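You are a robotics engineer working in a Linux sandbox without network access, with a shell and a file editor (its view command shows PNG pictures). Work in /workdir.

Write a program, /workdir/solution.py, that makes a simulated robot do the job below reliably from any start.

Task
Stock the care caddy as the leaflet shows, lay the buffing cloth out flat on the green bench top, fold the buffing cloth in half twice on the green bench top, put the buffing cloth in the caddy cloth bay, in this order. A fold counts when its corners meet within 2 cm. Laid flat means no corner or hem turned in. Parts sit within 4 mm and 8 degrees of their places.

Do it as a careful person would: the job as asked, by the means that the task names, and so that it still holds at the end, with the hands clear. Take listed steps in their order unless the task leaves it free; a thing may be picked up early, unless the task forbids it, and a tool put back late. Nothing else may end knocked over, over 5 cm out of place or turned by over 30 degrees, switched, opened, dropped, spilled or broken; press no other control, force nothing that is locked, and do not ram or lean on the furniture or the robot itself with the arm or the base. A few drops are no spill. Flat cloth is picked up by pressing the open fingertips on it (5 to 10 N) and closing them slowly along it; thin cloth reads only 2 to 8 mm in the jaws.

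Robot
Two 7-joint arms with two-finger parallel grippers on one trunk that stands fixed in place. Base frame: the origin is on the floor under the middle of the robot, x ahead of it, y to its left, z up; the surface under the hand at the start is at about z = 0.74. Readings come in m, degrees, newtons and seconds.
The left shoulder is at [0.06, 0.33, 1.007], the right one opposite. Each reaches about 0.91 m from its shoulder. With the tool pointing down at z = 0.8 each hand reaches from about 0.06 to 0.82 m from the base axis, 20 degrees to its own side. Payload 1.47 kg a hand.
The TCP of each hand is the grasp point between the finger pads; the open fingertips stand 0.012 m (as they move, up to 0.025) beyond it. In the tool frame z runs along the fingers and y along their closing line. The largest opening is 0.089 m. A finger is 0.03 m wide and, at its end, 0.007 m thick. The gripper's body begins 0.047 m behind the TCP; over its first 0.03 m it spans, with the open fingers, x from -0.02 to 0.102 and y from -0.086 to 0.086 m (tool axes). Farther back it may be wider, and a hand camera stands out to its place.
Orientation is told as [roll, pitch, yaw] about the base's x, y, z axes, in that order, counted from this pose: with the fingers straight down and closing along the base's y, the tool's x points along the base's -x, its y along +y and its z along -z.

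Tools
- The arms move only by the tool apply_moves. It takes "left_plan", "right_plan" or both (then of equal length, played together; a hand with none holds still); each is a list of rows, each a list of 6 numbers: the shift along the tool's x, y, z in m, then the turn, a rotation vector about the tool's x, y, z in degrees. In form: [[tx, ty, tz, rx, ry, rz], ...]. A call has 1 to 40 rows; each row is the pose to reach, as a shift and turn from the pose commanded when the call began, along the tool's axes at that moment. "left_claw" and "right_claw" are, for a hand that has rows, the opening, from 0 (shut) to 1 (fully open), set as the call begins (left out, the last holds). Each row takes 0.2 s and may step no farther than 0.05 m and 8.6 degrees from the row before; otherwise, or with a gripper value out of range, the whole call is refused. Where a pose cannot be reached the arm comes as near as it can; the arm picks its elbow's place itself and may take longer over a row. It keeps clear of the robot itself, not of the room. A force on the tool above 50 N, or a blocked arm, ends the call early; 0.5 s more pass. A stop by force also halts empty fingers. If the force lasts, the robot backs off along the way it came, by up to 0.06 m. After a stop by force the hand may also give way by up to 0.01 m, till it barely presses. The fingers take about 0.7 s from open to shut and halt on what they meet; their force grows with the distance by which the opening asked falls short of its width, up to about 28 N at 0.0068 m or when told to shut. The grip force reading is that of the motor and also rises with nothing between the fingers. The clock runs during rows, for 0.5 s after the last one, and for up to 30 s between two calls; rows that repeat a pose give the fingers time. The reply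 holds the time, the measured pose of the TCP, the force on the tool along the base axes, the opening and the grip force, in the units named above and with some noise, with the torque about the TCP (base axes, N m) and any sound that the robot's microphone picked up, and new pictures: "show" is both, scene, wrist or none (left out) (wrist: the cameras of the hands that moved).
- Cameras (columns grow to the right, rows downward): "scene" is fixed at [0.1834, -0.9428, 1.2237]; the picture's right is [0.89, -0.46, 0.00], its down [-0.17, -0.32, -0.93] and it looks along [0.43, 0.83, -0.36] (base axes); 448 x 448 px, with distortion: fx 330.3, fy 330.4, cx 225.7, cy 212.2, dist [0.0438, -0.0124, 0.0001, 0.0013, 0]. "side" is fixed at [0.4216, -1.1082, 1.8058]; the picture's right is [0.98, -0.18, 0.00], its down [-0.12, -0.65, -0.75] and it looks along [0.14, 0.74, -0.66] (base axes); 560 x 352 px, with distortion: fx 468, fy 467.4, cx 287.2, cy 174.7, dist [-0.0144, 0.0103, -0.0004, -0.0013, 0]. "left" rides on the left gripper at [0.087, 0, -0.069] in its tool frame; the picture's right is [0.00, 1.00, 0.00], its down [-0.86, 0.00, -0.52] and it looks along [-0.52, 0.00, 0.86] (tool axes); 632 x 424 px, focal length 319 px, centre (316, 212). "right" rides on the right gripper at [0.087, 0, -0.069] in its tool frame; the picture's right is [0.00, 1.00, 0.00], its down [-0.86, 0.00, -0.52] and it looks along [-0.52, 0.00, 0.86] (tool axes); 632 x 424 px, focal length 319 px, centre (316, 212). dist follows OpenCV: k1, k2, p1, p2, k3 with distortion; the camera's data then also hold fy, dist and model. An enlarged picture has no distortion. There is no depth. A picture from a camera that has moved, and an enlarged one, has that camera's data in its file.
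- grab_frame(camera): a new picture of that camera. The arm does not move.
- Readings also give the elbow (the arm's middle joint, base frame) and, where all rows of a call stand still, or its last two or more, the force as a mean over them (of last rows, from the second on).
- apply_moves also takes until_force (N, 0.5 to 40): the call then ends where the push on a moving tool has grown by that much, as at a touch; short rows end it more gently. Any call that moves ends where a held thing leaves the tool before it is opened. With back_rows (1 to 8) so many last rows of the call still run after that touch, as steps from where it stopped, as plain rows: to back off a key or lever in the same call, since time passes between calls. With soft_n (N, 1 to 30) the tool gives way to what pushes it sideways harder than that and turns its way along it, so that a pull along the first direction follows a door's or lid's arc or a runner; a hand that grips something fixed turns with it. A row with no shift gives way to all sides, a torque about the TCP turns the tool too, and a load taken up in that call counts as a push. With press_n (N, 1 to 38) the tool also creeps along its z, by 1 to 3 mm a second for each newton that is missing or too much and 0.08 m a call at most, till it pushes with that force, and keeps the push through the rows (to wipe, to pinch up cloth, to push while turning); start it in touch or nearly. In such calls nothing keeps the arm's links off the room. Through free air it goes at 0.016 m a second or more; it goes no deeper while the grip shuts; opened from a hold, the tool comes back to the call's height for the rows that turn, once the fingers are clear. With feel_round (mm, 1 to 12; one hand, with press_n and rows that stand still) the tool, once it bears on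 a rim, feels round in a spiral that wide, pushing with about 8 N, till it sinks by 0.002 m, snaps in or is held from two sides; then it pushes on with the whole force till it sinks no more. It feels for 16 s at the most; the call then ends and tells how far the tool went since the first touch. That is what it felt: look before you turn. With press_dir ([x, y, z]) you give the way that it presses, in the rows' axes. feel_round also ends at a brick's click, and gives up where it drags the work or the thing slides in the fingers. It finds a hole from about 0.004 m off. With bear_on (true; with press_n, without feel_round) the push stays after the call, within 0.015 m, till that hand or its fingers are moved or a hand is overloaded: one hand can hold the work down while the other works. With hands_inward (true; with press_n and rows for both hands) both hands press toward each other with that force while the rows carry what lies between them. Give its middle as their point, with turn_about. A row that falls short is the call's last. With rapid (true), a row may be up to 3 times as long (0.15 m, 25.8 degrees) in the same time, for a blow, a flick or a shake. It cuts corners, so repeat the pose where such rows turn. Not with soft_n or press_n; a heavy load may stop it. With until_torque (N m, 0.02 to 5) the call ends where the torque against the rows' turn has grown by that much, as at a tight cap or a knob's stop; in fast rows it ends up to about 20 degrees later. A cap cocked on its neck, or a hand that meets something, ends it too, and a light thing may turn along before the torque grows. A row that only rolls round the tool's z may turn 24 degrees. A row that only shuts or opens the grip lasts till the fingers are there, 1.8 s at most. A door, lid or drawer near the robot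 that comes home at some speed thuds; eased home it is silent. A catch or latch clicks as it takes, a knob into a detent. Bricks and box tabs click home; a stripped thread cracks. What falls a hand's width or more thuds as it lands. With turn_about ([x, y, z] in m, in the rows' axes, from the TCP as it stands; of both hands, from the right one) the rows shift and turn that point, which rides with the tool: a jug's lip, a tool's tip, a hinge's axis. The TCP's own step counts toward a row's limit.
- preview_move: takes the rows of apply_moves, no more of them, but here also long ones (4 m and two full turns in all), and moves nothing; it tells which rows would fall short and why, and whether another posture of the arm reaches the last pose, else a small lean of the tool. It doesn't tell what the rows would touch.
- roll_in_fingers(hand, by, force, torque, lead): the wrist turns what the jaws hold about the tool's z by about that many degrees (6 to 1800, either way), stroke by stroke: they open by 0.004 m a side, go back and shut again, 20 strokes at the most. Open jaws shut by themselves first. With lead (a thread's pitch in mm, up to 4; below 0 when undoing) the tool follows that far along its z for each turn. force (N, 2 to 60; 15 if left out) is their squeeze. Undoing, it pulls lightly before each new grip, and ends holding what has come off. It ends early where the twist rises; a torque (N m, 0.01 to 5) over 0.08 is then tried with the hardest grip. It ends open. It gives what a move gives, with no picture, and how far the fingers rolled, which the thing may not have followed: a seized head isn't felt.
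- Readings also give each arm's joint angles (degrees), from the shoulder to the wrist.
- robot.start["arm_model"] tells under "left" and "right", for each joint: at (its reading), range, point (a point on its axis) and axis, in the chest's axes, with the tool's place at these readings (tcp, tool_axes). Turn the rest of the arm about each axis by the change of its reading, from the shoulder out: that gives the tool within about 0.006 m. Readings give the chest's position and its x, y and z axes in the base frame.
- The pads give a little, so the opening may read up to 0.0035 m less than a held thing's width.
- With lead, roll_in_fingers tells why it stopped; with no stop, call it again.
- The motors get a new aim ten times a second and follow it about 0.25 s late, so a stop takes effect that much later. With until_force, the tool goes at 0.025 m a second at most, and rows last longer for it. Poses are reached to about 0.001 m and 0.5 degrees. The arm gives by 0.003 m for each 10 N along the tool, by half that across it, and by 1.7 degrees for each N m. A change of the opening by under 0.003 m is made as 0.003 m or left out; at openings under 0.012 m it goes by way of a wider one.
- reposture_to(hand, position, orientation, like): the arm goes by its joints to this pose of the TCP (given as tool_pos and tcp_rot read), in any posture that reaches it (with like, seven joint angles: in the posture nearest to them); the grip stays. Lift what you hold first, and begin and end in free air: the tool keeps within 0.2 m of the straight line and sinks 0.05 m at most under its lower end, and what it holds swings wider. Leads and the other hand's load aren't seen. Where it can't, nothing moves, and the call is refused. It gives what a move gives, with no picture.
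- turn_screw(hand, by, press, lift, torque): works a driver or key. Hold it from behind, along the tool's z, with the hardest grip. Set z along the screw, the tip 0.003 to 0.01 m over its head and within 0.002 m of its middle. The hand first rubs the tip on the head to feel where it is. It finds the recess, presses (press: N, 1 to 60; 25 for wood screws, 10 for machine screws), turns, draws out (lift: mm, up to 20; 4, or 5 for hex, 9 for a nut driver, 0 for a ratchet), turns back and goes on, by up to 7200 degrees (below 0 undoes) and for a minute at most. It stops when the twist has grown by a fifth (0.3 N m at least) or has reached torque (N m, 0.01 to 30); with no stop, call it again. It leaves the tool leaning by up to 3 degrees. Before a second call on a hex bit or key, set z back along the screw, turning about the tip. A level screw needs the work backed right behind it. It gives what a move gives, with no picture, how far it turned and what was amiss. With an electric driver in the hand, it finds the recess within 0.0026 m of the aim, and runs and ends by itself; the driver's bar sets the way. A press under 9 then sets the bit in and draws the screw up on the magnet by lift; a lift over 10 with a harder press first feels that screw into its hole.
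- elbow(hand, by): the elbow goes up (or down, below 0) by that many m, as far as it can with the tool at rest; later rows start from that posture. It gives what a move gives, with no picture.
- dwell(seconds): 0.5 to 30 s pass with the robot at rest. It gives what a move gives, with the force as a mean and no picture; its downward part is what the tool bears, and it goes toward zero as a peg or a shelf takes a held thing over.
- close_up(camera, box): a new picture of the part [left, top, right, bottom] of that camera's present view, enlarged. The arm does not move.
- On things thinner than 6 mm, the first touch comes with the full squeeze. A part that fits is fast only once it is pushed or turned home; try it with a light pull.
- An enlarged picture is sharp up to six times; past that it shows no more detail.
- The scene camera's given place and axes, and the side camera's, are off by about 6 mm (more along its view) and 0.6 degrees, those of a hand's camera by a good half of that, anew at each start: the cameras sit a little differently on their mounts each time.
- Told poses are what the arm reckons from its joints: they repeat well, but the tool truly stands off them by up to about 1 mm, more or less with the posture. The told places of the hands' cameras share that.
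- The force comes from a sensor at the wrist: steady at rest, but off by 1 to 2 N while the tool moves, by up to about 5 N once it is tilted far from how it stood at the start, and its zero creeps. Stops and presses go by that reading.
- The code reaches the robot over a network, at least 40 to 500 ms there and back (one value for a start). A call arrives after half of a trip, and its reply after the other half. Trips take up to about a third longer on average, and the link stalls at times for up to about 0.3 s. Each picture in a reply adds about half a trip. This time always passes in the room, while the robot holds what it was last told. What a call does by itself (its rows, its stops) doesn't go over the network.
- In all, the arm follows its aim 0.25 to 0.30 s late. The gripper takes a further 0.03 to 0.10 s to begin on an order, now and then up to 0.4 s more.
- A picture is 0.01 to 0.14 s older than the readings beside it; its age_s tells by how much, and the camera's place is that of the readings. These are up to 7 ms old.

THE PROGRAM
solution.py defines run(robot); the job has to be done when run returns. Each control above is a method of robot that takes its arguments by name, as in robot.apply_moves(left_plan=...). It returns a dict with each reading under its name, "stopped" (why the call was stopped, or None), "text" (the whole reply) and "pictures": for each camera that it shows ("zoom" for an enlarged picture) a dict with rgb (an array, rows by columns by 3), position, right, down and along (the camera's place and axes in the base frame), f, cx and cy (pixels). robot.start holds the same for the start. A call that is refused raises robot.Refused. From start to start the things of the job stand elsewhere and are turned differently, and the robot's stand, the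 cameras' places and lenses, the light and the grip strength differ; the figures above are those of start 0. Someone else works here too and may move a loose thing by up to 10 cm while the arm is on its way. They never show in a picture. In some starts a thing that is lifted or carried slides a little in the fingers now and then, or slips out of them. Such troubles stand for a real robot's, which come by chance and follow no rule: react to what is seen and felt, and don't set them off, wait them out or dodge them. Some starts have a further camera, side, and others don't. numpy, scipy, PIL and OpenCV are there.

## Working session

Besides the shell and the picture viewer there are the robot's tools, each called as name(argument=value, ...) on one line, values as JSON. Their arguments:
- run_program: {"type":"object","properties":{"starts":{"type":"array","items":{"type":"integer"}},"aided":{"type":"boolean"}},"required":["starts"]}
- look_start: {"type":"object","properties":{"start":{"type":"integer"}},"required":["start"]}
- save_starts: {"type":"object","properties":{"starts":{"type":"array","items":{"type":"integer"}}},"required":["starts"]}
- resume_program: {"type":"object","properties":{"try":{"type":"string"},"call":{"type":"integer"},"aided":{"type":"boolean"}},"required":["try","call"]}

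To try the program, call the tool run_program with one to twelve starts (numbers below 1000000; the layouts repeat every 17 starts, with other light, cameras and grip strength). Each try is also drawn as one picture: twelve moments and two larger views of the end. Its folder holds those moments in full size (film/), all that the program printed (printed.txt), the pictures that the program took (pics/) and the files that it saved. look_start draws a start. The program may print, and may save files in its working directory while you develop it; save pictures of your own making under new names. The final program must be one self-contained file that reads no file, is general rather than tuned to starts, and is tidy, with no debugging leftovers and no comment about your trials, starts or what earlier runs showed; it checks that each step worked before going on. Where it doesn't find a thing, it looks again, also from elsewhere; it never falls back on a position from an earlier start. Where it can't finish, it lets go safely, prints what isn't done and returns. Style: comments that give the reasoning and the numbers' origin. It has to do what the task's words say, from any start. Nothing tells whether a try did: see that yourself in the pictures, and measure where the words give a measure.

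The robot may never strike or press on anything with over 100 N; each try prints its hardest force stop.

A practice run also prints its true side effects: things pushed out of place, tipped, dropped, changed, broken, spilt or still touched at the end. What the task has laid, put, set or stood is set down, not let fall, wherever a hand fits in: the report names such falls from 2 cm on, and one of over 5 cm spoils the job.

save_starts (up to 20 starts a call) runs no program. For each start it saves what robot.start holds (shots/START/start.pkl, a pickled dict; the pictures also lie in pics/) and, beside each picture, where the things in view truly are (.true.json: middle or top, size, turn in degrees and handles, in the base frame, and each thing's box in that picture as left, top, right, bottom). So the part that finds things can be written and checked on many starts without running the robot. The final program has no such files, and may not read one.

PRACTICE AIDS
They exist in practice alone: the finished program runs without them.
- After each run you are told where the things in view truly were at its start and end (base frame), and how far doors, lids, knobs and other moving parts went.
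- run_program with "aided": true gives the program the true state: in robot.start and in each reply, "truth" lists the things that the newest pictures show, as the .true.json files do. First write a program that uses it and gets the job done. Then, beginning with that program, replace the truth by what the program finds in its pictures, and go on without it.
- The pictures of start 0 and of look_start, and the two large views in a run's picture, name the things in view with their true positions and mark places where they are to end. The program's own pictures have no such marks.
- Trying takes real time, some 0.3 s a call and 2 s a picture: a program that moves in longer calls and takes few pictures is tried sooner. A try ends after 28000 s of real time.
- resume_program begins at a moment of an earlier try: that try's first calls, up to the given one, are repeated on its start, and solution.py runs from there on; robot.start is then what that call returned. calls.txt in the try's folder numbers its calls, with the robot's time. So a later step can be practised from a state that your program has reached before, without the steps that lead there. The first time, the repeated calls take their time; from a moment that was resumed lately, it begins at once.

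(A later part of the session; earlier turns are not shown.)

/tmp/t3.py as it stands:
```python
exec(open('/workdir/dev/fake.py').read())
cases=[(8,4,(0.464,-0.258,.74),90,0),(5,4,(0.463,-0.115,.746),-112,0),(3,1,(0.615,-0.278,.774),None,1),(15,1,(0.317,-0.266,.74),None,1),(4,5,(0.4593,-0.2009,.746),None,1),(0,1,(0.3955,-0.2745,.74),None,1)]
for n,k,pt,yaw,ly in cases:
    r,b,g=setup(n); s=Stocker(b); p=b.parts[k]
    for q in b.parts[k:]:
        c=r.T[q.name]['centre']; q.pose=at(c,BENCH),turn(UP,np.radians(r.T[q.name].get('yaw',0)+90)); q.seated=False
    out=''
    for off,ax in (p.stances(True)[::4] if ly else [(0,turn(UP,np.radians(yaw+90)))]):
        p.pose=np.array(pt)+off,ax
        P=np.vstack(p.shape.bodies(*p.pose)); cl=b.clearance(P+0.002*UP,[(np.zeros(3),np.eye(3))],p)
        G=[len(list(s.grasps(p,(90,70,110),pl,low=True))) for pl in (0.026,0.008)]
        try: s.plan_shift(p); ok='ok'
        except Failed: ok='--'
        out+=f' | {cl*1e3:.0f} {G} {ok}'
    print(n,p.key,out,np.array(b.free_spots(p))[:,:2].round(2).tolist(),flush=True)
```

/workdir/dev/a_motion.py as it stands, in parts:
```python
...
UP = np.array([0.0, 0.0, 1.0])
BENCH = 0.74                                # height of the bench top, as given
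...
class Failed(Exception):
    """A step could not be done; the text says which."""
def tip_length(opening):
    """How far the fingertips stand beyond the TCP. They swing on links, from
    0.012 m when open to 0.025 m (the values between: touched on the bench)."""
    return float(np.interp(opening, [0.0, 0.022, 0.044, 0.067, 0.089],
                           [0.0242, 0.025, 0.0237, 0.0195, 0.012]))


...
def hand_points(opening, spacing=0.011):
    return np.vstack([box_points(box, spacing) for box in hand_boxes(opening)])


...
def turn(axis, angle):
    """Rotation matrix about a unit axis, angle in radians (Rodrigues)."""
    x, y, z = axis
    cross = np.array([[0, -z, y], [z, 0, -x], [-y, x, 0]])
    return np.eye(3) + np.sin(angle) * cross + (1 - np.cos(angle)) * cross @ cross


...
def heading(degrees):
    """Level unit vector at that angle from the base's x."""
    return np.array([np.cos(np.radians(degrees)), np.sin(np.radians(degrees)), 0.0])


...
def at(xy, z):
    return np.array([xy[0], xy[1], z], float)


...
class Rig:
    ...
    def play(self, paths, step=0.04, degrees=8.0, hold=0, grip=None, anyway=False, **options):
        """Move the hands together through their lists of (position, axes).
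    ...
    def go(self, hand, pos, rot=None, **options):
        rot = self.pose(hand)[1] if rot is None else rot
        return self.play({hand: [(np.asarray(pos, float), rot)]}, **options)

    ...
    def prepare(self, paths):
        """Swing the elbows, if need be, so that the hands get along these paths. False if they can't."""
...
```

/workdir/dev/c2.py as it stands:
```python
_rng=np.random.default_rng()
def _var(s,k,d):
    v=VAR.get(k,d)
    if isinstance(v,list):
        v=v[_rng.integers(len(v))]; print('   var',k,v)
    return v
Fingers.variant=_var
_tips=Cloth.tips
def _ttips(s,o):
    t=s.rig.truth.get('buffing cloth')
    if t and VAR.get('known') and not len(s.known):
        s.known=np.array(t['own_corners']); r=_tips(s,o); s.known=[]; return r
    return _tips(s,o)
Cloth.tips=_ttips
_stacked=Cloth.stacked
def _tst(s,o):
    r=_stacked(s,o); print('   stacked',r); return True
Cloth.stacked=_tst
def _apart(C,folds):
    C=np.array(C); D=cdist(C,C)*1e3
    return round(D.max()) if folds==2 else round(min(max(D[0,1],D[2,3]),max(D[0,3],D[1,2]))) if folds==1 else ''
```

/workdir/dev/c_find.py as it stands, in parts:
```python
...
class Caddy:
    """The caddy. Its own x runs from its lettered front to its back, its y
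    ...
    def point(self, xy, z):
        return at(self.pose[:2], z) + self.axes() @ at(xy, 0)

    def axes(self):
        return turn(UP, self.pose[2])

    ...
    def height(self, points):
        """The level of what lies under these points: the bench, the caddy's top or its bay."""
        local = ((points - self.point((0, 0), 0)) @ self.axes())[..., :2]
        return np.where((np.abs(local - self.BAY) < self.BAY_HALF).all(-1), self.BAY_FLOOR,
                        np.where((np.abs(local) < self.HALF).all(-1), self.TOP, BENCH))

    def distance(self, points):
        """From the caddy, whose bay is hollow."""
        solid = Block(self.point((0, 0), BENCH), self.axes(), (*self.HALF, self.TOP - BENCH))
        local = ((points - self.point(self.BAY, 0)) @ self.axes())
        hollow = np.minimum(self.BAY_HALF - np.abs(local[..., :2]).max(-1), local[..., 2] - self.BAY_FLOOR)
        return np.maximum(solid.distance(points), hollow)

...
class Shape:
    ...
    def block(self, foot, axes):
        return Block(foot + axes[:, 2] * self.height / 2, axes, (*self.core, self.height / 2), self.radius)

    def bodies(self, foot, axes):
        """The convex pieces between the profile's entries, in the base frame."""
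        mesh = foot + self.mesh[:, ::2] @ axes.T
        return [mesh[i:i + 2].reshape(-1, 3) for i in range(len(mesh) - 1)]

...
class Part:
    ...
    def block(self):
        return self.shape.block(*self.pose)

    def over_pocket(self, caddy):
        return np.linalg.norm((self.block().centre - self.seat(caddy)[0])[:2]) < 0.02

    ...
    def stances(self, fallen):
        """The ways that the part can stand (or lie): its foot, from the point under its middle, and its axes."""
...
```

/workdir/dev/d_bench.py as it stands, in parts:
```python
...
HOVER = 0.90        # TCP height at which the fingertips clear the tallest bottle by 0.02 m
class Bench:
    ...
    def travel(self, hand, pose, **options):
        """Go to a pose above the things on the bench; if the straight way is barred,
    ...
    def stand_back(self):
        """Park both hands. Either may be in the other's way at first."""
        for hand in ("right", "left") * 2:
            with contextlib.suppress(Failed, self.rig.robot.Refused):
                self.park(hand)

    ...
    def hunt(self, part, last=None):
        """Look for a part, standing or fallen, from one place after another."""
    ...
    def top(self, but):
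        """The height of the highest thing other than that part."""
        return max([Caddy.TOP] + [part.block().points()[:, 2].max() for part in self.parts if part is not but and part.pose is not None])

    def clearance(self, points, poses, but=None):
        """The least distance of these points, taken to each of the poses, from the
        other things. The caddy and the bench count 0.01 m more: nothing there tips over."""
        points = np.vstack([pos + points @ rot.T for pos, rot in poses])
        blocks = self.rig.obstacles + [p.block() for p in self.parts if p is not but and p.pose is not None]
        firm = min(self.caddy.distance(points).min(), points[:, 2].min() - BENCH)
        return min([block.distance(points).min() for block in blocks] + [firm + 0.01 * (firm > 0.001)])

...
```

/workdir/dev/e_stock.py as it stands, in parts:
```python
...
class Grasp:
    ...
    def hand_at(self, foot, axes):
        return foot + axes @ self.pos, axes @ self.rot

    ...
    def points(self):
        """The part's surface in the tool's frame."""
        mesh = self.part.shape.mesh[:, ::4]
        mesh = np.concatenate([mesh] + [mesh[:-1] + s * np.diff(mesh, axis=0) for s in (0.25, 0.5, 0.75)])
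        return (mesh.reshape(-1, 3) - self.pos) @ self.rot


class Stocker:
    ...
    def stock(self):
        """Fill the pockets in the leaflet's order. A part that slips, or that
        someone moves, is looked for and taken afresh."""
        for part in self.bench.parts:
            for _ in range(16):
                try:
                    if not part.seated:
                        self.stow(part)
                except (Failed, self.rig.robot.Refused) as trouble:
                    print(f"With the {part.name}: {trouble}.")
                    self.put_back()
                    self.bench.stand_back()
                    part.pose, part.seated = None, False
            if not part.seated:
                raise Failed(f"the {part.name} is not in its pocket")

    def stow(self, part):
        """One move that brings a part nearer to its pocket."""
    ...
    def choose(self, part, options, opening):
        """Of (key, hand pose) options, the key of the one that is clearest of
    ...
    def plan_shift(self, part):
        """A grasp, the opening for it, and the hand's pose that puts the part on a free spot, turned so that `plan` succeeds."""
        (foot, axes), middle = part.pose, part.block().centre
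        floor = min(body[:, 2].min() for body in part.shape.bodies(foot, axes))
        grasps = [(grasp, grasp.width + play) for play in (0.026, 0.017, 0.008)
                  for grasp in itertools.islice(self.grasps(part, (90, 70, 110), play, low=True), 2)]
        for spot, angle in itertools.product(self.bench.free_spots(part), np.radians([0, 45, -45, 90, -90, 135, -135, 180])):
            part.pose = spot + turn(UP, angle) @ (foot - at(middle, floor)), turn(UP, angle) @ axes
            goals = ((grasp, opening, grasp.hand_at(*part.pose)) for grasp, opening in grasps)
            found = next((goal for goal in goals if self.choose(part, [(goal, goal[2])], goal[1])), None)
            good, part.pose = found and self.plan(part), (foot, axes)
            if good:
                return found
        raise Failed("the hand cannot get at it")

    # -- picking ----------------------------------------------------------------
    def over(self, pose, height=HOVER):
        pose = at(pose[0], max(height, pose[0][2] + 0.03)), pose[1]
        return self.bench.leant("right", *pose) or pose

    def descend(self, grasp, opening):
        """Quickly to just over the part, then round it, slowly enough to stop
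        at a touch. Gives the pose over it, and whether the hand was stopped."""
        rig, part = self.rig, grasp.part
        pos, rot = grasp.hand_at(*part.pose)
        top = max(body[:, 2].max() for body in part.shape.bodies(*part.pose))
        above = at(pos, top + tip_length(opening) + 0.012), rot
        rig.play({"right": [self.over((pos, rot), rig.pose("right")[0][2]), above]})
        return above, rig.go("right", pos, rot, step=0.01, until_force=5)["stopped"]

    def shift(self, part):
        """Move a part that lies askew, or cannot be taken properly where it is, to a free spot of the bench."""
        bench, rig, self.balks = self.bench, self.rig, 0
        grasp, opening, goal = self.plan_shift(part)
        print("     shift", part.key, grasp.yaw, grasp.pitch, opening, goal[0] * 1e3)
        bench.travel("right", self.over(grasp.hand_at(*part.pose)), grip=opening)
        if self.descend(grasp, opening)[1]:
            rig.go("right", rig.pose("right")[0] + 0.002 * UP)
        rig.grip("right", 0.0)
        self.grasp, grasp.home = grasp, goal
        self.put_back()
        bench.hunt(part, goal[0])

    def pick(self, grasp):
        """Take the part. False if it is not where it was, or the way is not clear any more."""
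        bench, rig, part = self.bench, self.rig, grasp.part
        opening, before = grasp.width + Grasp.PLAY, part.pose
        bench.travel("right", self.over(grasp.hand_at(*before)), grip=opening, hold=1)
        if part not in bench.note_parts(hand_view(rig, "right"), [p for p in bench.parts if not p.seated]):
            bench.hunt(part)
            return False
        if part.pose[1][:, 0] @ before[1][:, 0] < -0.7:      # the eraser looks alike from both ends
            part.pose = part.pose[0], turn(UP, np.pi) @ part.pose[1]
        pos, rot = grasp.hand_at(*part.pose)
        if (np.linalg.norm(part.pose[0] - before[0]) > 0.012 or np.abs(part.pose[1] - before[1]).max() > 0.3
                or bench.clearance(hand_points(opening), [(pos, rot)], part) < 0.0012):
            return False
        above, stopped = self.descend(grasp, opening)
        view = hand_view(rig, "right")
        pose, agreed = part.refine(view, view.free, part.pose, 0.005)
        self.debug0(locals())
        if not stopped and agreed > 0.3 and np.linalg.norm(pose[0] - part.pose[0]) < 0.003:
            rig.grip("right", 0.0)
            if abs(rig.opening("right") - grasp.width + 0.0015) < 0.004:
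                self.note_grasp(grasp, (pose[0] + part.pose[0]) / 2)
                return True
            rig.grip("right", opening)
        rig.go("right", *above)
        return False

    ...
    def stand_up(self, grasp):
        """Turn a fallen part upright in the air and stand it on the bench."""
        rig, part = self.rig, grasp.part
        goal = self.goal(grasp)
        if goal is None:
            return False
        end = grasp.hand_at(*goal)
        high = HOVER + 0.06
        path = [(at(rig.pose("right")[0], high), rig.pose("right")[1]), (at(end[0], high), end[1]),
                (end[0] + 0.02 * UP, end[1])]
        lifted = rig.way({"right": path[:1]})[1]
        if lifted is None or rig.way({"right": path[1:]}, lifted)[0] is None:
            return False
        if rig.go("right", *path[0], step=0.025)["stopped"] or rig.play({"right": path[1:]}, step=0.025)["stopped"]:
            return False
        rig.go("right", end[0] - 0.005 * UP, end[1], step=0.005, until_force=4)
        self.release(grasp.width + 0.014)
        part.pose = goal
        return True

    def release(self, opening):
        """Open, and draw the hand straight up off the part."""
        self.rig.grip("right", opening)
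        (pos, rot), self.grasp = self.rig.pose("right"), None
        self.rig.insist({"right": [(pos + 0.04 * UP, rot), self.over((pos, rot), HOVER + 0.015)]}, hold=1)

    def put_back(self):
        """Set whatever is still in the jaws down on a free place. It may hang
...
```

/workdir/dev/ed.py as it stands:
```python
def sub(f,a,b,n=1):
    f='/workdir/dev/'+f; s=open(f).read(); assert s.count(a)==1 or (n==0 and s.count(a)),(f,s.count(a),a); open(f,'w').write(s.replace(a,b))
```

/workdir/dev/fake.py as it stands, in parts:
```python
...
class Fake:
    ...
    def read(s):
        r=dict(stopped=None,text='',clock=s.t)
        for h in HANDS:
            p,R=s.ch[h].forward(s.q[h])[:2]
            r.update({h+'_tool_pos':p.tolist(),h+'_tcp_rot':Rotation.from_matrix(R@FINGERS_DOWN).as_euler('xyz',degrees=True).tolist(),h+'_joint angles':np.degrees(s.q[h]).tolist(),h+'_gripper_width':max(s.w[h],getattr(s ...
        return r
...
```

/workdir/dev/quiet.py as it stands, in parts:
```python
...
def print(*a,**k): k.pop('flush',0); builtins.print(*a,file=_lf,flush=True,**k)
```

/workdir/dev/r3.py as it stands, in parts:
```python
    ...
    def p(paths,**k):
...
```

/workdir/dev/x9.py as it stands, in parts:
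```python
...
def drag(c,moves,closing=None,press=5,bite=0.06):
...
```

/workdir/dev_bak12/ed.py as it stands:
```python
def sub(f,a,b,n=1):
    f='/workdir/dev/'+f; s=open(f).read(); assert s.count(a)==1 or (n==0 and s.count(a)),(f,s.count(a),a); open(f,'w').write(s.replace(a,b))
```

```bash
cd /workdir; python3 - <<'E'
exec(open('/workdir/dev/ed.py').read())
s=open('/workdir/dev/e_stock.py').read()
a=s.index("        end = grasp.hand_at(*goal)\n        high = HOVER + 0.06"); b=s.index("        rig.go(\"right\", end[0] - 0.005 * UP")
s=s[:a]+'''        end, high = grasp.hand_at(*goal), self.bench.top(part) + part.shape.height / 2 + 0.04
        for pose in (self.over(rig.pose("right"), high), self.over(end, high), (end[0] + 0.02 * UP, end[1])):
            if not rig.prepare({"right": [pose]}) or rig.play({"right": [pose]}, step=0.025)["stopped"]:
                return False
'''+s[b:]
open('/workdir/dev/e_stock.py','w').write(s)
sub('d_bench.py','''[part.block().points()[:, 2].max() for part in self.parts if part is not but and part.pose is not None])''','''[part.levels()[1] for part in self.parts if part is not but and part.pose is not None])''')
sub('c_find.py','''    def over_pocket(''','''    def levels(self):
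        """The heights of its lowest and its highest point."""
        heights = np.vstack(self.shape.bodies(*self.pose))[:, 2]
        return heights.min(), heights.max()

    def over_pocket(''')
sub('e_stock.py','''        top = max(body[:, 2].max() for body in part.shape.bodies(*part.pose))
        above = at(pos, top + tip''','''        above = at(pos, part.levels()[1] + tip''')
sub('e_stock.py','''        (foot, axes), middle = part.pose, part.block().centre
        floor = min(body[:, 2].min() for body in part.shape.bodies(foot, axes))
''','''        (foot, axes), base = part.pose, at(part.block().centre, part.levels()[0])
''')
sub('e_stock.py',"(foot - at(middle, floor))","(foot - base)")
sub('e_stock.py','''            if good:
                return found
        raise Failed("the hand cannot get at it")
''','''            if good:
                return found
        return None
''')
sub('e_stock.py','''so that `plan` succeeds."""''','''so that `plan` succeeds; or None."""''')
sub('e_stock.py','''        grasp, opening, goal = self.plan_shift(part)
''','''        plan = self.plan_shift(part)
        if plan is None:
            return self.drag(part)
        grasp, opening, goal = plan
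''')
sub('e_stock.py','''    def pick(self, grasp):''','''    def drag(self, part):
        """Where a wall or a neighbour leaves no room for a finger, the shut
        fingertips are pressed on the part and draw it into the open."""
        bench, rig, (foot, axes), (low, high) = self.bench, self.rig, part.pose, part.levels()
        surface = foot + part.shape.surface[0][::10] @ axes.T
        others = [bench.caddy] * (low < Caddy.TOP - 0.002) + [p.block() for p in bench.parts if p is not part and p.pose is not None]

        def room(shift):
            level = bench.caddy.height(surface + shift) == bench.caddy.height(part.block().centre)
            inward = (surface + shift)[:, 0].min() - bench.front
            return min([inward] + [other.distance(surface + shift + 0.03 * UP * (other is bench.caddy and low > BENCH + 0.02)).min() for other in others]) + 0.02 * level.mean()

        shift = max((0.035 * heading(a) for a in range(0, 360, 20)), key=lambda shift: room(shift / 2) + room(shift))
        top = at(part.block().centre - shift / 5, high)
        poses = [(top - tip_length(0.0) * rot[:, 2], rot) for lean in (0, 15) for toward in range(0, 360, 90 if lean else 360)
                 for rot in (attitude(yaw, lean, toward) for yaw in range(0, 360, 30))]
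        poses = [pose for pose in poses if bench.clearance(hand_points(0.0), [(pose[0] + shift, pose[1])], part) > 0.003]
        pose = self.choose(part, [(pose, pose) for pose in poses], 0.0)
        if pose is None or high - low > 0.04:
            raise Failed("the hand cannot get at it")
        print("     drag", part.key, shift * 1e3)
        bench.travel("right", self.over(pose), grip=0.0)
        rig.go("right", pose[0] + 0.025 * UP, pose[1])
        rig.go("right", pose[0] - 0.002 * UP, pose[1], step=0.005, until_force=3)
        rig.go("right", rig.pose("right")[0] + shift, step=0.005, press_n=3, anyway=True)
        self.release(0.0)
        bench.hunt(part)

    def pick(self, grasp):''')
sub('e_stock.py','''other.distance(surface + shift + 0.03 * UP * (other is bench.caddy and low > BENCH + 0.02)).min() for other in others]) + 0.02 * level.mean()''','''other.distance(at_rim + shift).min() for other in others]) + 0.02 * level.mean()''')
sub('e_stock.py','''        others = [bench.caddy] *''','''        at_rim = np.c_[surface[:, :2], np.full(len(surface), max(low, Caddy.TOP))]
        others = [bench.caddy] *''')
sub('e_stock.py',"level = bench.caddy.height(surface + shift)","level = bench.caddy.height(at_rim + shift)")
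sub('e_stock.py',"inward = (surface + shift)[:, 0]","inward = (at_rim + shift)[:, 0]")
E
cat >> /tmp/t3.py <<'E'
    b.hunt=lambda *a:None
    for off,ax in (p.stances(True)[::4] if ly else [(0,turn(UP,np.radians(yaw+90)))]):
        p.pose=np.array(pt)+off,ax
        if b.clearance(np.vstack(p.shape.bodies(*p.pose))+0.002*UP,[(np.zeros(3),np.eye(3))],p)>0.001:
            try: s.drag(p)
            except Failed as e: print('  ',e)
E
sed -i "s/try: s.plan_shift(p); ok='ok'/ok='x'/; /except Failed: ok=/d" /tmp/t3.py; timeout 280 python3 /tmp/t3.py | cut -c1-100
```

```text
8 eraser  | 12 [3, 1] x [[0.4, -0.25], [0.4, -0.31], [0.4, -0.19], [0.4, -0.13]]Traceback (most recent call last):
  File "/tmp/t3.py", line 19, in <module>
    try: s.drag(p)
         ~~~~~~^^^
  File "<string>", line 1609, in drag
TypeError: can't multiply sequence by non-int of type 'numpy.bool'
```

```bash
cd /workdir; python3 - <<'E'
exec(open('/workdir/dev/ed.py').read())
s=open('/workdir/dev/e_stock.py').read()
a=s.index("        surface = foot + part.shape.surface[0][::10]"); b=s.index("        shift = max((0.035")
s=s[:a]+'''        shadow = foot + part.shape.surface[0][::10] @ axes.T
        shadow[:, 2] = Caddy.TOP
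        others = [other.block() for other in bench.parts if other is not part and other.pose is not None]
        if low < Caddy.TOP - 0.002:
            others.append(bench.caddy)

        def room(shift):
            """How far it would be from the others and the bench's edge; staying on its level counts for 0.02 m."""
            points = shadow + shift
            level = np.mean(bench.caddy.height(points) == bench.caddy.height(part.block().centre))
            return min([points[:, 0].min() - bench.front] + [other.distance(points).min() for other in others]) + 0.02 * level

'''+s[b:]
open('/workdir/dev/e_stock.py','w').write(s)
E
timeout 280 python3 /tmp/t3.py | cut -c1-100
```

```text
8 eraser  | 12 [3, 1] x [[0.4, -0.25], [0.4, -0.31], [0.4, -0.19], [0.4, -0.13]]
     drag eraser [-35.   0.   0.]
5 eraser  | 12 [0, 0] x [[0.35, -0.11], [0.35, -0.17], [0.35, -0.23], [0.37, 0.05]]
     drag eraser [35.  0.  0.]
3 oil  | 12 [0, 0] x | 0 [3, 3] x | 0 [4, 4] x | 12 [0, 0] x | 12 [0, 0] x | 0 [4, 4] x | 3 [2, 2] x
     drag oil [-6.078 34.468  0.   ]
     drag oil [17.5   30.311  0.   ]
     drag oil [-17.5    30.311   0.   ]
     drag oil [32.889 11.971  0.   ]
     drag oil [ 6.078 34.468  0.   ]
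15 oil  | 12 [0, 0] x | 4 [0, 0] x | 0 [4, 4] x | 5 [0, 0] x | 12 [0, 0] x | 0 [0, 2] x | 0 [4, 4] x
     drag oil [-17.5   -30.311   0.   ]
     drag oil [ -6.078 -34.468   0.   ]
     drag oil [ -6.078 -34.468   0.   ]
     drag oil [-17.5   -30.311   0.   ]
     drag oil [ -6.078 -34.468   0.   ]
4 brush  | 12 [0, 0] x | 0 [0, 0] x | 0 [0, 0] x | 0 [0, 0] x | 0 [0, 0] x | 0 [0, 0] x | 0 [0, 0] x
     drag brush [35.  0.  0.]
     drag brush [32.889 11.971  0.   ]
0 oil  | 0 [1, 1] x | 0 [0, 0] x | 3 [0, 0] x | 0 [0, 0] x | 0 [1, 0] x | 0 [0, 0] x | 12 [0, 0] x |
   the hand cannot get at it
   the hand cannot get at it
```

```bash
cd /workdir; python3 - <<'E'
exec(open('/workdir/dev/ed.py').read())
sub('e_stock.py','''            for _ in range(16):
                try:
                    if not part.seated:
                        self.stow(part)
                except (Failed, self.rig.robot.Refused) as trouble:
                    print(f"With the {part.name}: {trouble}.")
                    self.put_back()
                    self.bench.stand_back()
                    part.pose, part.seated = None, False
''','''            tries = 0
            while tries < 20 and not part.seated:
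                try:
                    tries += 1
                    self.stow(part)
                except (Failed, self.rig.robot.Refused) as trouble:
                    print(f"With the {part.name}: {trouble}.")
                    self.put_back()
                    self.bench.stand_back()
                    part.pose, part.seated, tries = None, False, tries + 3
''')
E
./mk.sh quiet.py r1.py c1.py c2.py v.py; cat dev/v.py
```

```text
2878 ../solution.py
VAR.update(truth=27,loop=1,real=1700,known=1,taken2=[0.028,0.032,0.036],along=[0,0.01,0.02],over=[0.004,0.008])
```

run_program(starts=[51,52,53,54,55,56,58,59,61,62,63,66], aided=true)

```text
start 51: the program ran to its end; ended at 784 s after 465 calls; force stops 0; side effects: none; picture: runs/100_start51/film.png
truly, at the start (base frame, m): guitar polish bottle middle [0.393, -0.368, 0.796], turned -91.0 degrees; lemon oil bottle middle [0.301, -0.284, 0.789], turned 161.0 degrees; fret paste tin middle [0.343, -0.108, 0.753], turned 46.0 degrees; string cleaner stick middle [0.376, -0.268, 0.78], turned 46.0 degrees; fret eraser middle [0.445, 0.059, 0.754], turned -123.0 degrees; dusting brush middle [0.466, -0.008, 0.79], turned -83.0 degrees; buffing cloth middle [0.529, 0.203, 0.759], its own corners [[0.486, 0.209, 0.741], [0.553, 0.142, 0.741], [0.571, 0.15, 0.801], [0.548, 0.329, 0.742]], 25% lying open; green bench top top [0.677, 0.035, 0.74], turned 90.0 degrees; caddy cloth bay top [0.532, -0.136, 0.746], turned 90.0 degrees; care caddy middle [0.532, -0.202, 0.757], turned -90.0 degrees
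truly, at the end (base frame, m): guitar polish bottle middle [0.599, -0.329, 0.804], turned -92.0 degrees; lemon oil bottle middle [0.599, -0.261, 0.797], turned 161.0 degrees; fret paste tin middle [0.533, -0.33, 0.775], turned -148.0 degrees; string cleaner stick middle [0.536, -0.263, 0.788], turned 126.0 degrees; fret eraser middle [0.466, -0.328, 0.774], turned -90.0 degrees; dusting brush middle [0.471, -0.259, 0.798], turned -122.0 degrees; buffing cloth middle [0.56, 0.13, 0.745], its own corners [[0.544, -0.003, 0.741], [0.485, 0.074, 0.741], [0.6, 0.328, 0.756], [0.407, 0.145, 0.741]], 55% lying open; green bench top top [0.677, 0.035, 0.74], turned 90.0 degrees; caddy cloth bay top [0.532, -0.136, 0.746], turned 90.0 degrees; care caddy middle [0.532, -0.202, 0.757], turned -90.0 degrees

start 52: the program ran to its end; ended at 810 s after 408 calls; force stops 0; side effects: none; picture: runs/100_start52/film.png
truly, at the start (base frame, m): guitar polish bottle middle [0.472, -0.277, 0.796], turned -102.0 degrees; lemon oil bottle middle [0.44, -0.167, 0.789], turned 165.0 degrees; fret paste tin middle [0.452, 0.079, 0.753], turned -10.0 degrees; string cleaner stick middle [0.455, -0.377, 0.78], turned -75.0 degrees; fret eraser middle [0.649, 0.032, 0.754], turned 3.0 degrees; dusting brush middle [0.504, -0.018, 0.79], turned -80.0 degrees; buffing cloth middle [0.573, 0.195, 0.76], its own corners [[0.522, 0.193, 0.741], [0.558, 0.101, 0.741], [0.502, 0.182, 0.759], [0.661, 0.281, 0.741]], 21% lying open; green bench top top [0.777, 0.035, 0.74], turned 90.0 degrees; caddy cloth bay top [0.632, -0.136, 0.746], turned 90.0 degrees; care caddy middle [0.632, -0.202, 0.757], turned -90.0 degrees
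truly, at the end (base frame, m): guitar polish bottle middle [0.698, -0.33, 0.804], turned -102.0 degrees; lemon oil bottle middle [0.698, -0.261, 0.797], turned -135.0 degrees; fret paste tin middle [0.631, -0.329, 0.775], turned 150.0 degrees; string cleaner stick middle [0.636, -0.262, 0.788], turned -105.0 degrees; fret eraser middle [0.566, -0.327, 0.774], turned 91.0 degrees; dusting brush middle [0.571, -0.26, 0.798], turned -120.0 degrees; buffing cloth middle [0.511, 0.211, 0.743], its own corners [[0.397, 0.096, 0.744], [0.405, 0.1, 0.746], [0.495, 0.365, 0.743], [0.483, 0.369, 0.749]], 51% lying open; green bench top top [0.777, 0.035, 0.74], turned 90.0 degrees; caddy cloth bay top [0.632, -0.136, 0.746], turned 90.0 degrees; care caddy middle [0.632, -0.202, 0.757], turned -90.0 degrees

start 53: the program ran to its end; ended at 670 s after 336 calls; force stops 0; side effects: none; picture: runs/100_start53/film.png
truly, at the start (base frame, m): guitar polish bottle middle [0.354, -0.129, 0.796], turned 0.0 degrees; lemon oil bottle middle [0.486, 0.029, 0.789], turned -49.0 degrees; fret paste tin middle [0.429, -0.204, 0.753], turned -172.0 degrees; string cleaner stick middle [0.405, -0.314, 0.78], turned -56.0 degrees; fret eraser middle [0.359, 0.0, 0.754], turned -66.0 degrees; dusting brush middle [0.546, 0.051, 0.79], turned -124.0 degrees; buffing cloth middle [0.515, 0.221, 0.758], its own corners [[0.478, 0.229, 0.741], [0.504, 0.122, 0.741], [0.451, 0.195, 0.745], [0.596, 0.329, 0.741]], 23% lying open; green bench top top [0.727, 0.035, 0.74], turned 90.0 degrees; caddy cloth bay top [0.582, -0.136, 0.746], turned 90.0 degrees; care caddy middle [0.582, -0.202, 0.757], turned -90.0 degrees
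truly, at the end (base frame, m): guitar polish bottle middle [0.649, -0.33, 0.804], turned 0.0 degrees; lemon oil bottle middle [0.648, -0.261, 0.797], turned 11.0 degrees; fret paste tin middle [0.584, -0.329, 0.775], turned -92.0 degrees; string cleaner stick middle [0.587, -0.261, 0.788], turned -56.0 degrees; fret eraser middle [0.517, -0.328, 0.774], turned -90.0 degrees; dusting brush middle [0.522, -0.26, 0.798], turned -164.0 degrees; buffing cloth middle [0.627, 0.188, 0.747], its own corners [[0.656, 0.001, 0.741], [0.474, 0.225, 0.741], [0.688, 0.339, 0.768], [0.551, 0.161, 0.765]], 53% lying open; green bench top top [0.727, 0.035, 0.74], turned 90.0 degrees; caddy cloth bay top [0.582, -0.136, 0.746], turned 90.0 degrees; care caddy middle [0.582, -0.202, 0.757], turned -90.0 degrees

start 54: the program ran to its end; ended at 802 s after 431 calls; force stops 0; side effects: none; picture: runs/100_start54/film.png
truly, at the start (base frame, m): guitar polish bottle middle [0.301, -0.248, 0.796], turned -48.0 degrees; lemon oil bottle middle [0.368, -0.177, 0.789], turned 104.0 degrees; fret paste tin middle [0.392, 0.165, 0.753], turned 108.0 degrees; string cleaner stick middle [0.344, -0.328, 0.78], turned 72.0 degrees; fret eraser middle [0.383, -0.397, 0.754], turned -46.0 degrees; dusting brush middle [0.424, 0.021, 0.79], turned -87.0 degrees; buffing cloth middle [0.555, 0.188, 0.762], its own corners [[0.511, 0.191, 0.741], [0.57, 0.113, 0.741], [0.512, 0.174, 0.767], [0.63, 0.291, 0.741]], 23% lying open; green bench top top [0.677, 0.035, 0.74], turned 90.0 degrees; caddy cloth bay top [0.532, -0.136, 0.746], turned 90.0 degrees; care caddy middle [0.532, -0.202, 0.757], turned -90.0 degrees
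truly, at the end (base frame, m): guitar polish bottle middle [0.598, -0.33, 0.804], turned -48.0 degrees; lemon oil bottle middle [0.598, -0.262, 0.797], turned 117.0 degrees; fret paste tin middle [0.531, -0.33, 0.775], turned 18.0 degrees; string cleaner stick middle [0.536, -0.262, 0.788], turned 71.0 degrees; fret eraser middle [0.466, -0.328, 0.774], turned -90.0 degrees; dusting brush middle [0.471, -0.26, 0.798], turned -126.0 degrees; buffing cloth middle [0.437, 0.181, 0.742], its own corners [[0.595, 0.043, 0.741], [0.301, 0.028, 0.741], [0.281, 0.32, 0.747], [0.56, 0.32, 0.741]], 99% lying open; green bench top top [0.677, 0.035, 0.74], turned 90.0 degrees; caddy cloth bay top [0.532, -0.136, 0.746], turned 90.0 degrees; care caddy middle [0.532, -0.202, 0.757], turned -90.0 degrees

start 55: the program ran to its end; ended at 800 s after 489 calls; force stops 0; side effects: none; picture: runs/100_start55/film.png
truly, at the start (base frame, m): guitar polish bottle middle [0.384, -0.277, 0.796], turned -124.0 degrees; lemon oil bottle middle [0.405, 0.113, 0.789], turned 51.0 degrees; fret paste tin middle [0.38, -0.13, 0.753], turned 21.0 degrees; string cleaner stick middle [0.313, -0.243, 0.78], turned 66.0 degrees; fret eraser middle [0.343, -0.404, 0.754], turned 131.0 degrees; dusting brush middle [0.406, 0.041, 0.79], turned -118.0 degrees; buffing cloth middle [0.571, 0.201, 0.761], its own corners [[0.522, 0.175, 0.741], [0.596, 0.086, 0.741], [0.515, 0.154, 0.75], [0.576, 0.353, 0.741]], 25% lying open; green bench top top [0.677, 0.035, 0.74], turned 90.0 degrees; caddy cloth bay top [0.532, -0.136, 0.746], turned 90.0 degrees; care caddy middle [0.532, -0.202, 0.757], turned -90.0 degrees
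truly, at the end (base frame, m): guitar polish bottle middle [0.598, -0.33, 0.804], turned -124.0 degrees; lemon oil bottle middle [0.598, -0.262, 0.797], turned 21.0 degrees; fret paste tin middle [0.532, -0.331, 0.775], turned 61.0 degrees; string cleaner stick middle [0.537, -0.262, 0.788], turned 66.0 degrees; fret eraser middle [0.467, -0.329, 0.774], turned 90.0 degrees; dusting brush middle [0.472, -0.26, 0.798], turned -78.0 degrees; buffing cloth middle [0.535, 0.163, 0.742], its own corners [[0.682, 0.301, 0.748], [0.685, 0.018, 0.741], [0.392, 0.017, 0.741], [0.394, 0.309, 0.751]], 99% lying open; green bench top top [0.677, 0.035, 0.74], turned 90.0 degrees; caddy cloth bay top [0.532, -0.136, 0.746], turned 90.0 degrees; care caddy middle [0.532, -0.202, 0.757], turned -90.0 degrees
solution.py:2824: RuntimeWarning: invalid value encountered in arccos
  if tag not in ('carried','open','op','up'): print(f"#{s.rig.n} t={r['clock']:.0f} {tag}",*[f"{h[0]}{f(s.fingertip(h))} yaw{bearing(-s.rig.pose(h)[1][:,0])%360:.0f} ln{np.degrees(np.arccos(-s.rig.pose(h)[1][2,2])):.0f} sw{np.degrees(Chain.swivel(s.rig.chain[h].forward(s.rig.joints()[h])[2])):.0f} F{r[h+'_wrist_force']} w{r[h+'_gripper_width']*1e3:.1f}" for h in hands],*[f(x) for x in a])

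start 56: the program ran to its end; ended at 710 s after 336 calls; force stops 0; side effects: none; picture: runs/100_start56/film.png
truly, at the start (base frame, m): guitar polish bottle middle [0.313, -0.271, 0.796], turned -43.0 degrees; lemon oil bottle middle [0.381, -0.307, 0.789], turned 110.0 degrees; fret paste tin middle [0.362, -0.105, 0.753], turned -145.0 degrees; string cleaner stick middle [0.324, -0.195, 0.78], turned -144.0 degrees; fret eraser middle [0.461, 0.058, 0.754], turned -138.0 degrees; dusting brush middle [0.373, -0.033, 0.79], turned -64.0 degrees; buffing cloth middle [0.484, 0.199, 0.76], its own corners [[0.437, 0.175, 0.741], [0.488, 0.11, 0.741], [0.421, 0.15, 0.763], [0.538, 0.288, 0.744]], 21% lying open; green bench top top [0.677, 0.085, 0.74], turned 90.0 degrees; caddy cloth bay top [0.532, -0.086, 0.746], turned 90.0 degrees; care caddy middle [0.532, -0.152, 0.757], turned -90.0 degrees
truly, at the end (base frame, m): guitar polish bottle middle [0.597, -0.278, 0.804], turned -45.0 degrees; lemon oil bottle middle [0.597, -0.211, 0.797], turned 120.0 degrees; fret paste tin middle [0.53, -0.28, 0.775], turned -52.0 degrees; string cleaner stick middle [0.535, -0.211, 0.788], turned -144.0 degrees; fret eraser middle [0.465, -0.276, 0.774], turned -90.0 degrees; dusting brush middle [0.471, -0.208, 0.798], turned -23.0 degrees; buffing cloth middle [0.462, 0.257, 0.752], its own corners [[0.422, 0.444, 0.743], [0.406, 0.212, 0.764], [0.46, 0.11, 0.746], [0.391, 0.167, 0.741]], 41% lying open; green bench top top [0.677, 0.085, 0.74], turned 90.0 degrees; caddy cloth bay top [0.531, -0.085, 0.746], turned 90.0 degrees; care caddy middle [0.531, -0.151, 0.757], turned -90.0 degrees; preamp valve middle [0.631, -0.61, 0.786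], turned -90.0 degrees

start 58: the program ran to its end; ended at 697 s after 357 calls; force stops 1, the hardest at 50 N; side effects: none; picture: runs/100_start58/film.png
truly, at the start (base frame, m): guitar polish bottle middle [0.365, -0.163, 0.796], turned -120.0 degrees; lemon oil bottle middle [0.333, -0.273, 0.789], turned 77.0 degrees; fret paste tin middle [0.32, 0.146, 0.753], turned -50.0 degrees; string cleaner stick middle [0.285, -0.28, 0.78], turned -107.0 degrees; fret eraser middle [0.343, -0.029, 0.754], turned 161.0 degrees; dusting brush middle [0.341, 0.026, 0.79], turned -79.0 degrees; buffing cloth middle [0.458, 0.246, 0.763], its own corners [[0.408, 0.25, 0.741], [0.428, 0.142, 0.741], [0.392, 0.236, 0.796], [0.547, 0.356, 0.741]], 23% lying open; green bench top top [0.677, 0.135, 0.74], turned 90.0 degrees; caddy cloth bay top [0.532, -0.036, 0.746], turned 90.0 degrees; care caddy middle [0.532, -0.102, 0.757], turned -90.0 degrees; care kit leaflet middle [0.841, -0.05, 0.873], turned -89.0 degrees
truly, at the end (base frame, m): guitar polish bottle middle [0.598, -0.229, 0.804], turned -119.0 degrees; lemon oil bottle middle [0.598, -0.161, 0.797], turned 138.0 degrees; fret paste tin middle [0.531, -0.229, 0.775], turned 31.0 degrees; string cleaner stick middle [0.535, -0.163, 0.788], turned 174.0 degrees; fret eraser middle [0.466, -0.228, 0.774], turned 89.0 degrees; dusting brush middle [0.472, -0.16, 0.798], turned -79.0 degrees; buffing cloth middle [0.447, 0.342, 0.751], its own corners [[0.402, 0.53, 0.75], [0.421, 0.259, 0.767], [0.414, 0.165, 0.741], [0.418, 0.375, 0.741]], 38% lying open; green bench top top [0.677, 0.135, 0.74], turned 90.0 degrees; caddy cloth bay top [0.532, -0.036, 0.746], turned 90.0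 degrees; care caddy middle [0.532, -0.102, 0.757], turned -90.0 degrees; preamp valve middle [0.631, -0.56, 0.786], turned -90.0 degrees

start 59: the program ran to its end; ended at 665 s after 342 calls; force stops 0; side effects: none; picture: runs/100_start59/film.png
truly, at the start (base frame, m): guitar polish bottle middle [0.425, -0.294, 0.796], turned 102.0 degrees; lemon oil bottle middle [0.397, -0.032, 0.789], turned 66.0 degrees; fret paste tin middle [0.39, -0.108, 0.753], turned -176.0 degrees; string cleaner stick middle [0.447, -0.206, 0.78], turned 14.0 degrees; fret eraser middle [0.354, -0.169, 0.754], turned 158.0 degrees; dusting brush middle [0.397, 0.1, 0.79], turned -61.0 degrees; buffing cloth middle [0.532, 0.272, 0.762], its own corners [[0.487, 0.279, 0.741], [0.52, 0.2, 0.741], [0.488, 0.265, 0.787], [0.623, 0.382, 0.742]], 22% lying open; green bench top top [0.727, 0.085, 0.74], turned 90.0 degrees; caddy cloth bay top [0.582, -0.086, 0.746], turned 90.0 degrees; care caddy middle [0.582, -0.152, 0.757], turned -90.0 degrees; care kit leaflet middle [0.813, -0.124, 0.873], turned -94.0 degrees
truly, at the end (base frame, m): guitar polish bottle middle [0.649, -0.28, 0.804], turned 103.0 degrees; lemon oil bottle middle [0.649, -0.211, 0.797], turned 126.0 degrees; fret paste tin middle [0.584, -0.28, 0.775], turned -96.0 degrees; string cleaner stick middle [0.585, -0.211, 0.788], turned 15.0 degrees; fret eraser middle [0.517, -0.277, 0.774], turned 90.0 degrees; dusting brush middle [0.522, -0.209, 0.798], turned -101.0 degrees; buffing cloth middle [0.487, 0.286, 0.754], its own corners [[0.501, 0.439, 0.741], [0.469, 0.229, 0.75], [0.497, 0.2, 0.744], [0.478, 0.381, 0.749]], 27% lying open; green bench top top [0.727, 0.085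, 0.74], turned 90.0 degrees; caddy cloth bay top [0.582, -0.086, 0.746], turned 90.0 degrees; care caddy middle [0.582, -0.152, 0.757], turned -90.0 degrees

start 61: the program crashed; ended at 863 s after 382 calls; force stops 0; side effects: none; picture: runs/100_start61/film.png
truly, at the start (base frame, m): guitar polish bottle middle [0.478, -0.105, 0.796], turned 101.0 degrees; lemon oil bottle middle [0.519, -0.294, 0.789], turned -167.0 degrees; fret paste tin middle [0.491, 0.04, 0.753], turned 52.0 degrees; string cleaner stick middle [0.526, -0.358, 0.78], turned -166.0 degrees; fret eraser middle [0.538, -0.179, 0.754], turned 72.0 degrees; dusting brush middle [0.545, -0.052, 0.79], turned -72.0 degrees; buffing cloth middle [0.668, 0.249, 0.762], its own corners [[0.618, 0.238, 0.741], [0.677, 0.16, 0.741], [0.611, 0.212, 0.769], [0.735, 0.334, 0.743]], 19% lying open; green bench top top [0.827, 0.035, 0.74], turned 90.0 degrees; caddy cloth bay top [0.682, -0.136, 0.746], turned 90.0 degrees; care caddy middle [0.682, -0.202, 0.757], turned -90.0 degrees
truly, at the end (base frame, m): guitar polish bottle middle [0.749, -0.33, 0.804], turned 101.0 degrees; lemon oil bottle middle [0.749, -0.261, 0.797], turned 153.0 degrees; fret paste tin middle [0.682, -0.329, 0.775], turned -77.0 degrees; string cleaner stick middle [0.686, -0.262, 0.788], turned -156.0 degrees; fret eraser middle [0.617, -0.328, 0.774], turned 90.0 degrees; dusting brush middle [0.622, -0.259, 0.798], turned -112.0 degrees; buffing cloth middle [0.593, 0.229, 0.752], its own corners [[0.612, 0.349, 0.771], [0.606, 0.367, 0.741], [0.539, 0.121, 0.744], [0.599, 0.098, 0.749]], 36% lying open; green bench top top [0.827, 0.035, 0.74], turned 90.0 degrees; caddy cloth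 bay top [0.682, -0.136, 0.746], turned 90.0 degrees
Traceback (most recent call last):
  File "solution.py", line 2851, in run
    for h in HANDS: b.park(h)
                    ~~~~~~^^^
  File "solution.py", line 1257, in park
    self.travel(hand, (pos, attitude(180)), grip=0.03)
    ~~~~~~~~~~~^^^^^^^^^^^^^^^^^^^^^^^^^^^^^^^^^^^^^^^
  File "solution.py", line 1248, in travel
    reply = rig.play({hand: path or [pose]}, **options)
  File "solution.py", line 2767, in play
    try: return super().play(paths,**k)
                ~~~~~~~~~~~~^^^^^^^^^^^
  File "solution.py", line 371, in play
    raise Failed(f"there is no clear way for the {' and '.join(paths)} arm")
<run_path>.Failed: there is no clear way for the left arm

start 62: the program ran to its end; ended at 753 s after 342 calls; force stops 0; side effects: none; picture: runs/100_start62/film.png
truly, at the start (base frame, m): guitar polish bottle middle [0.443, -0.049, 0.796], turned -155.0 degrees; lemon oil bottle middle [0.441, -0.231, 0.789], turned -49.0 degrees; fret paste tin middle [0.618, 0.106, 0.753], turned 8.0 degrees; string cleaner stick middle [0.498, -0.103, 0.78], turned 164.0 degrees; fret eraser middle [0.412, 0.017, 0.754], turned -49.0 degrees; dusting brush middle [0.511, 0.123, 0.79], turned -92.0 degrees; buffing cloth middle [0.629, 0.312, 0.758], its own corners [[0.574, 0.296, 0.741], [0.619, 0.217, 0.741], [0.668, 0.203, 0.744], [0.677, 0.418, 0.742]], 27% lying open; green bench top top [0.777, 0.135, 0.74], turned 90.0 degrees; caddy cloth bay top [0.632, -0.036, 0.746], turned 90.0 degrees; care caddy middle [0.632, -0.102, 0.757], turned -90.0 degrees
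truly, at the end (base frame, m): guitar polish bottle middle [0.699, -0.23, 0.804], turned -156.0 degrees; lemon oil bottle middle [0.698, -0.162, 0.797], turned 11.0 degrees; fret paste tin middle [0.633, -0.231, 0.775], turned 87.0 degrees; string cleaner stick middle [0.635, -0.162, 0.788], turned 164.0 degrees; fret eraser middle [0.567, -0.227, 0.774], turned -90.0 degrees; dusting brush middle [0.573, -0.159, 0.798], turned -132.0 degrees; buffing cloth middle [0.673, 0.198, 0.753], its own corners [[0.646, 0.337, 0.761], [0.632, 0.12, 0.756], [0.664, 0.106, 0.745], [0.59, 0.201, 0.741]], 25% lying open; green bench top top [0.777, 0.135, 0.74], turned 90.0 degrees; caddy cloth bay top [0.632, -0.036, 0.746], turned 90.0 degrees; care caddy middle [0.632, -0.102, 0.757], turned -90.0 degrees

start 63: the program ran to its end; ended at 478 s after 218 calls; force stops 0; side effects: none; picture: runs/100_start63/film.png
truly, at the start (base frame, m): guitar polish bottle middle [0.301, -0.18, 0.796], turned 37.0 degrees; lemon oil bottle middle [0.37, -0.057, 0.789], turned 36.0 degrees; fret paste tin middle [0.308, 0.043, 0.753], turned 35.0 degrees; string cleaner stick middle [0.31, -0.047, 0.78], turned 146.0 degrees; fret eraser middle [0.356, 0.217, 0.754], turned -167.0 degrees; dusting brush middle [0.421, 0.234, 0.79], turned -113.0 degrees; buffing cloth middle [0.554, 0.369, 0.765], its own corners [[0.506, 0.347, 0.741], [0.6, 0.295, 0.741], [0.508, 0.337, 0.797], [0.563, 0.488, 0.741]], 19% lying open; green bench top top [0.677, 0.235, 0.74], turned 90.0 degrees; caddy cloth bay top [0.532, 0.064, 0.746], turned 90.0 degrees; care caddy middle [0.532, -0.002, 0.757], turned -90.0 degrees; care kit leaflet middle [0.813, 0.095, 0.873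], turned -70.0 degrees
truly, at the end (base frame, m): guitar polish bottle middle [0.599, -0.13, 0.804], turned 37.0 degrees; lemon oil bottle middle [0.599, -0.061, 0.797], turned 56.0 degrees; fret paste tin middle [0.532, -0.128, 0.775], turned 136.0 degrees; string cleaner stick middle [0.536, -0.062, 0.788], turned 146.0 degrees; fret eraser middle [0.466, -0.127, 0.774], turned -90.0 degrees; dusting brush middle [0.473, -0.059, 0.798], turned -113.0 degrees; buffing cloth middle [0.434, 0.416, 0.754], its own corners [[0.485, 0.517, 0.765], [0.426, 0.325, 0.762], [0.414, 0.383, 0.753], [0.381, 0.353, 0.758]], 29% lying open; green bench top top [0.677, 0.235, 0.74], turned 90.0 degrees; caddy cloth bay top [0.532, 0.064, 0.746], turned 90.0 degrees; preamp valve middle [0.631, -0.46, 0.786], turned -90.0 degrees; care caddy middle [0.532, -0.002, 0.757], turned -90.0 degrees; preamp valve middle [0.631, -0.524, 0.786], turned -90.0 degrees; power valve middle [0.695, -0.46, 0.801], turned -90.0 degrees; preamp valve middle [0.695, -0.524, 0.786], turned -90.0 degrees; valve rack middle [0.695, -0.492, 0.751], turned -90.0 degrees

start 66: the program ran to its end; ended at 735 s after 432 calls; force stops 0; side effects: none; picture: runs/100_start66/film.png
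truly, at the start (base frame, m): guitar polish bottle middle [0.327, -0.288, 0.796], turned 5.0 degrees; lemon oil bottle middle [0.269, -0.314, 0.789], turned 17.0 degrees; fret paste tin middle [0.312, -0.213, 0.753], turned -35.0 degrees; string cleaner stick middle [0.241, -0.244, 0.78], turned -46.0 degrees; fret eraser middle [0.261, -0.005, 0.754], turned 46.0 degrees; dusting brush middle [0.355, 0.096, 0.79], turned -52.0 degrees; buffing cloth middle [0.472, 0.24, 0.764], its own corners [[0.431, 0.229, 0.741], [0.485, 0.145, 0.741], [0.425, 0.237, 0.784], [0.522, 0.361, 0.741]], 19% lying open; green bench top top [0.627, 0.085, 0.74], turned 90.0 degrees; caddy cloth bay top [0.482, -0.086, 0.746], turned 90.0 degrees; care caddy middle [0.482, -0.152, 0.757], turned -90.0 degrees; care kit leaflet middle [0.746, 0.042, 0.873], turned -85.0 degrees
truly, at the end (base frame, m): guitar polish bottle middle [0.549, -0.279, 0.804], turned 6.0 degrees; lemon oil bottle middle [0.549, -0.211, 0.797], turned 17.0 degrees; fret paste tin middle [0.484, -0.279, 0.775], turned 65.0 degrees; string cleaner stick middle [0.486, -0.211, 0.788], turned 45.0 degrees; fret eraser middle [0.417, -0.278, 0.774], turned 90.0 degrees; dusting brush middle [0.423, -0.209, 0.798], turned -91.0 degrees; buffing cloth middle [0.438, 0.216, 0.743], its own corners [[0.312, 0.365, 0.751], [0.528, 0.36, 0.751], [0.531, 0.068, 0.743], [0.338, 0.076, 0.741]], 81% lying open; green bench top top [0.627, 0.085, 0.74], turned 90.0 degrees; caddy cloth bay top [0.482, -0.086, 0.746], turned 90.0 degrees; care caddy middle [0.482, -0.152, 0.757], turned -90.0 degrees; preamp valve middle [0.581, -0.61, 0.786], turned -90.0 degrees
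```

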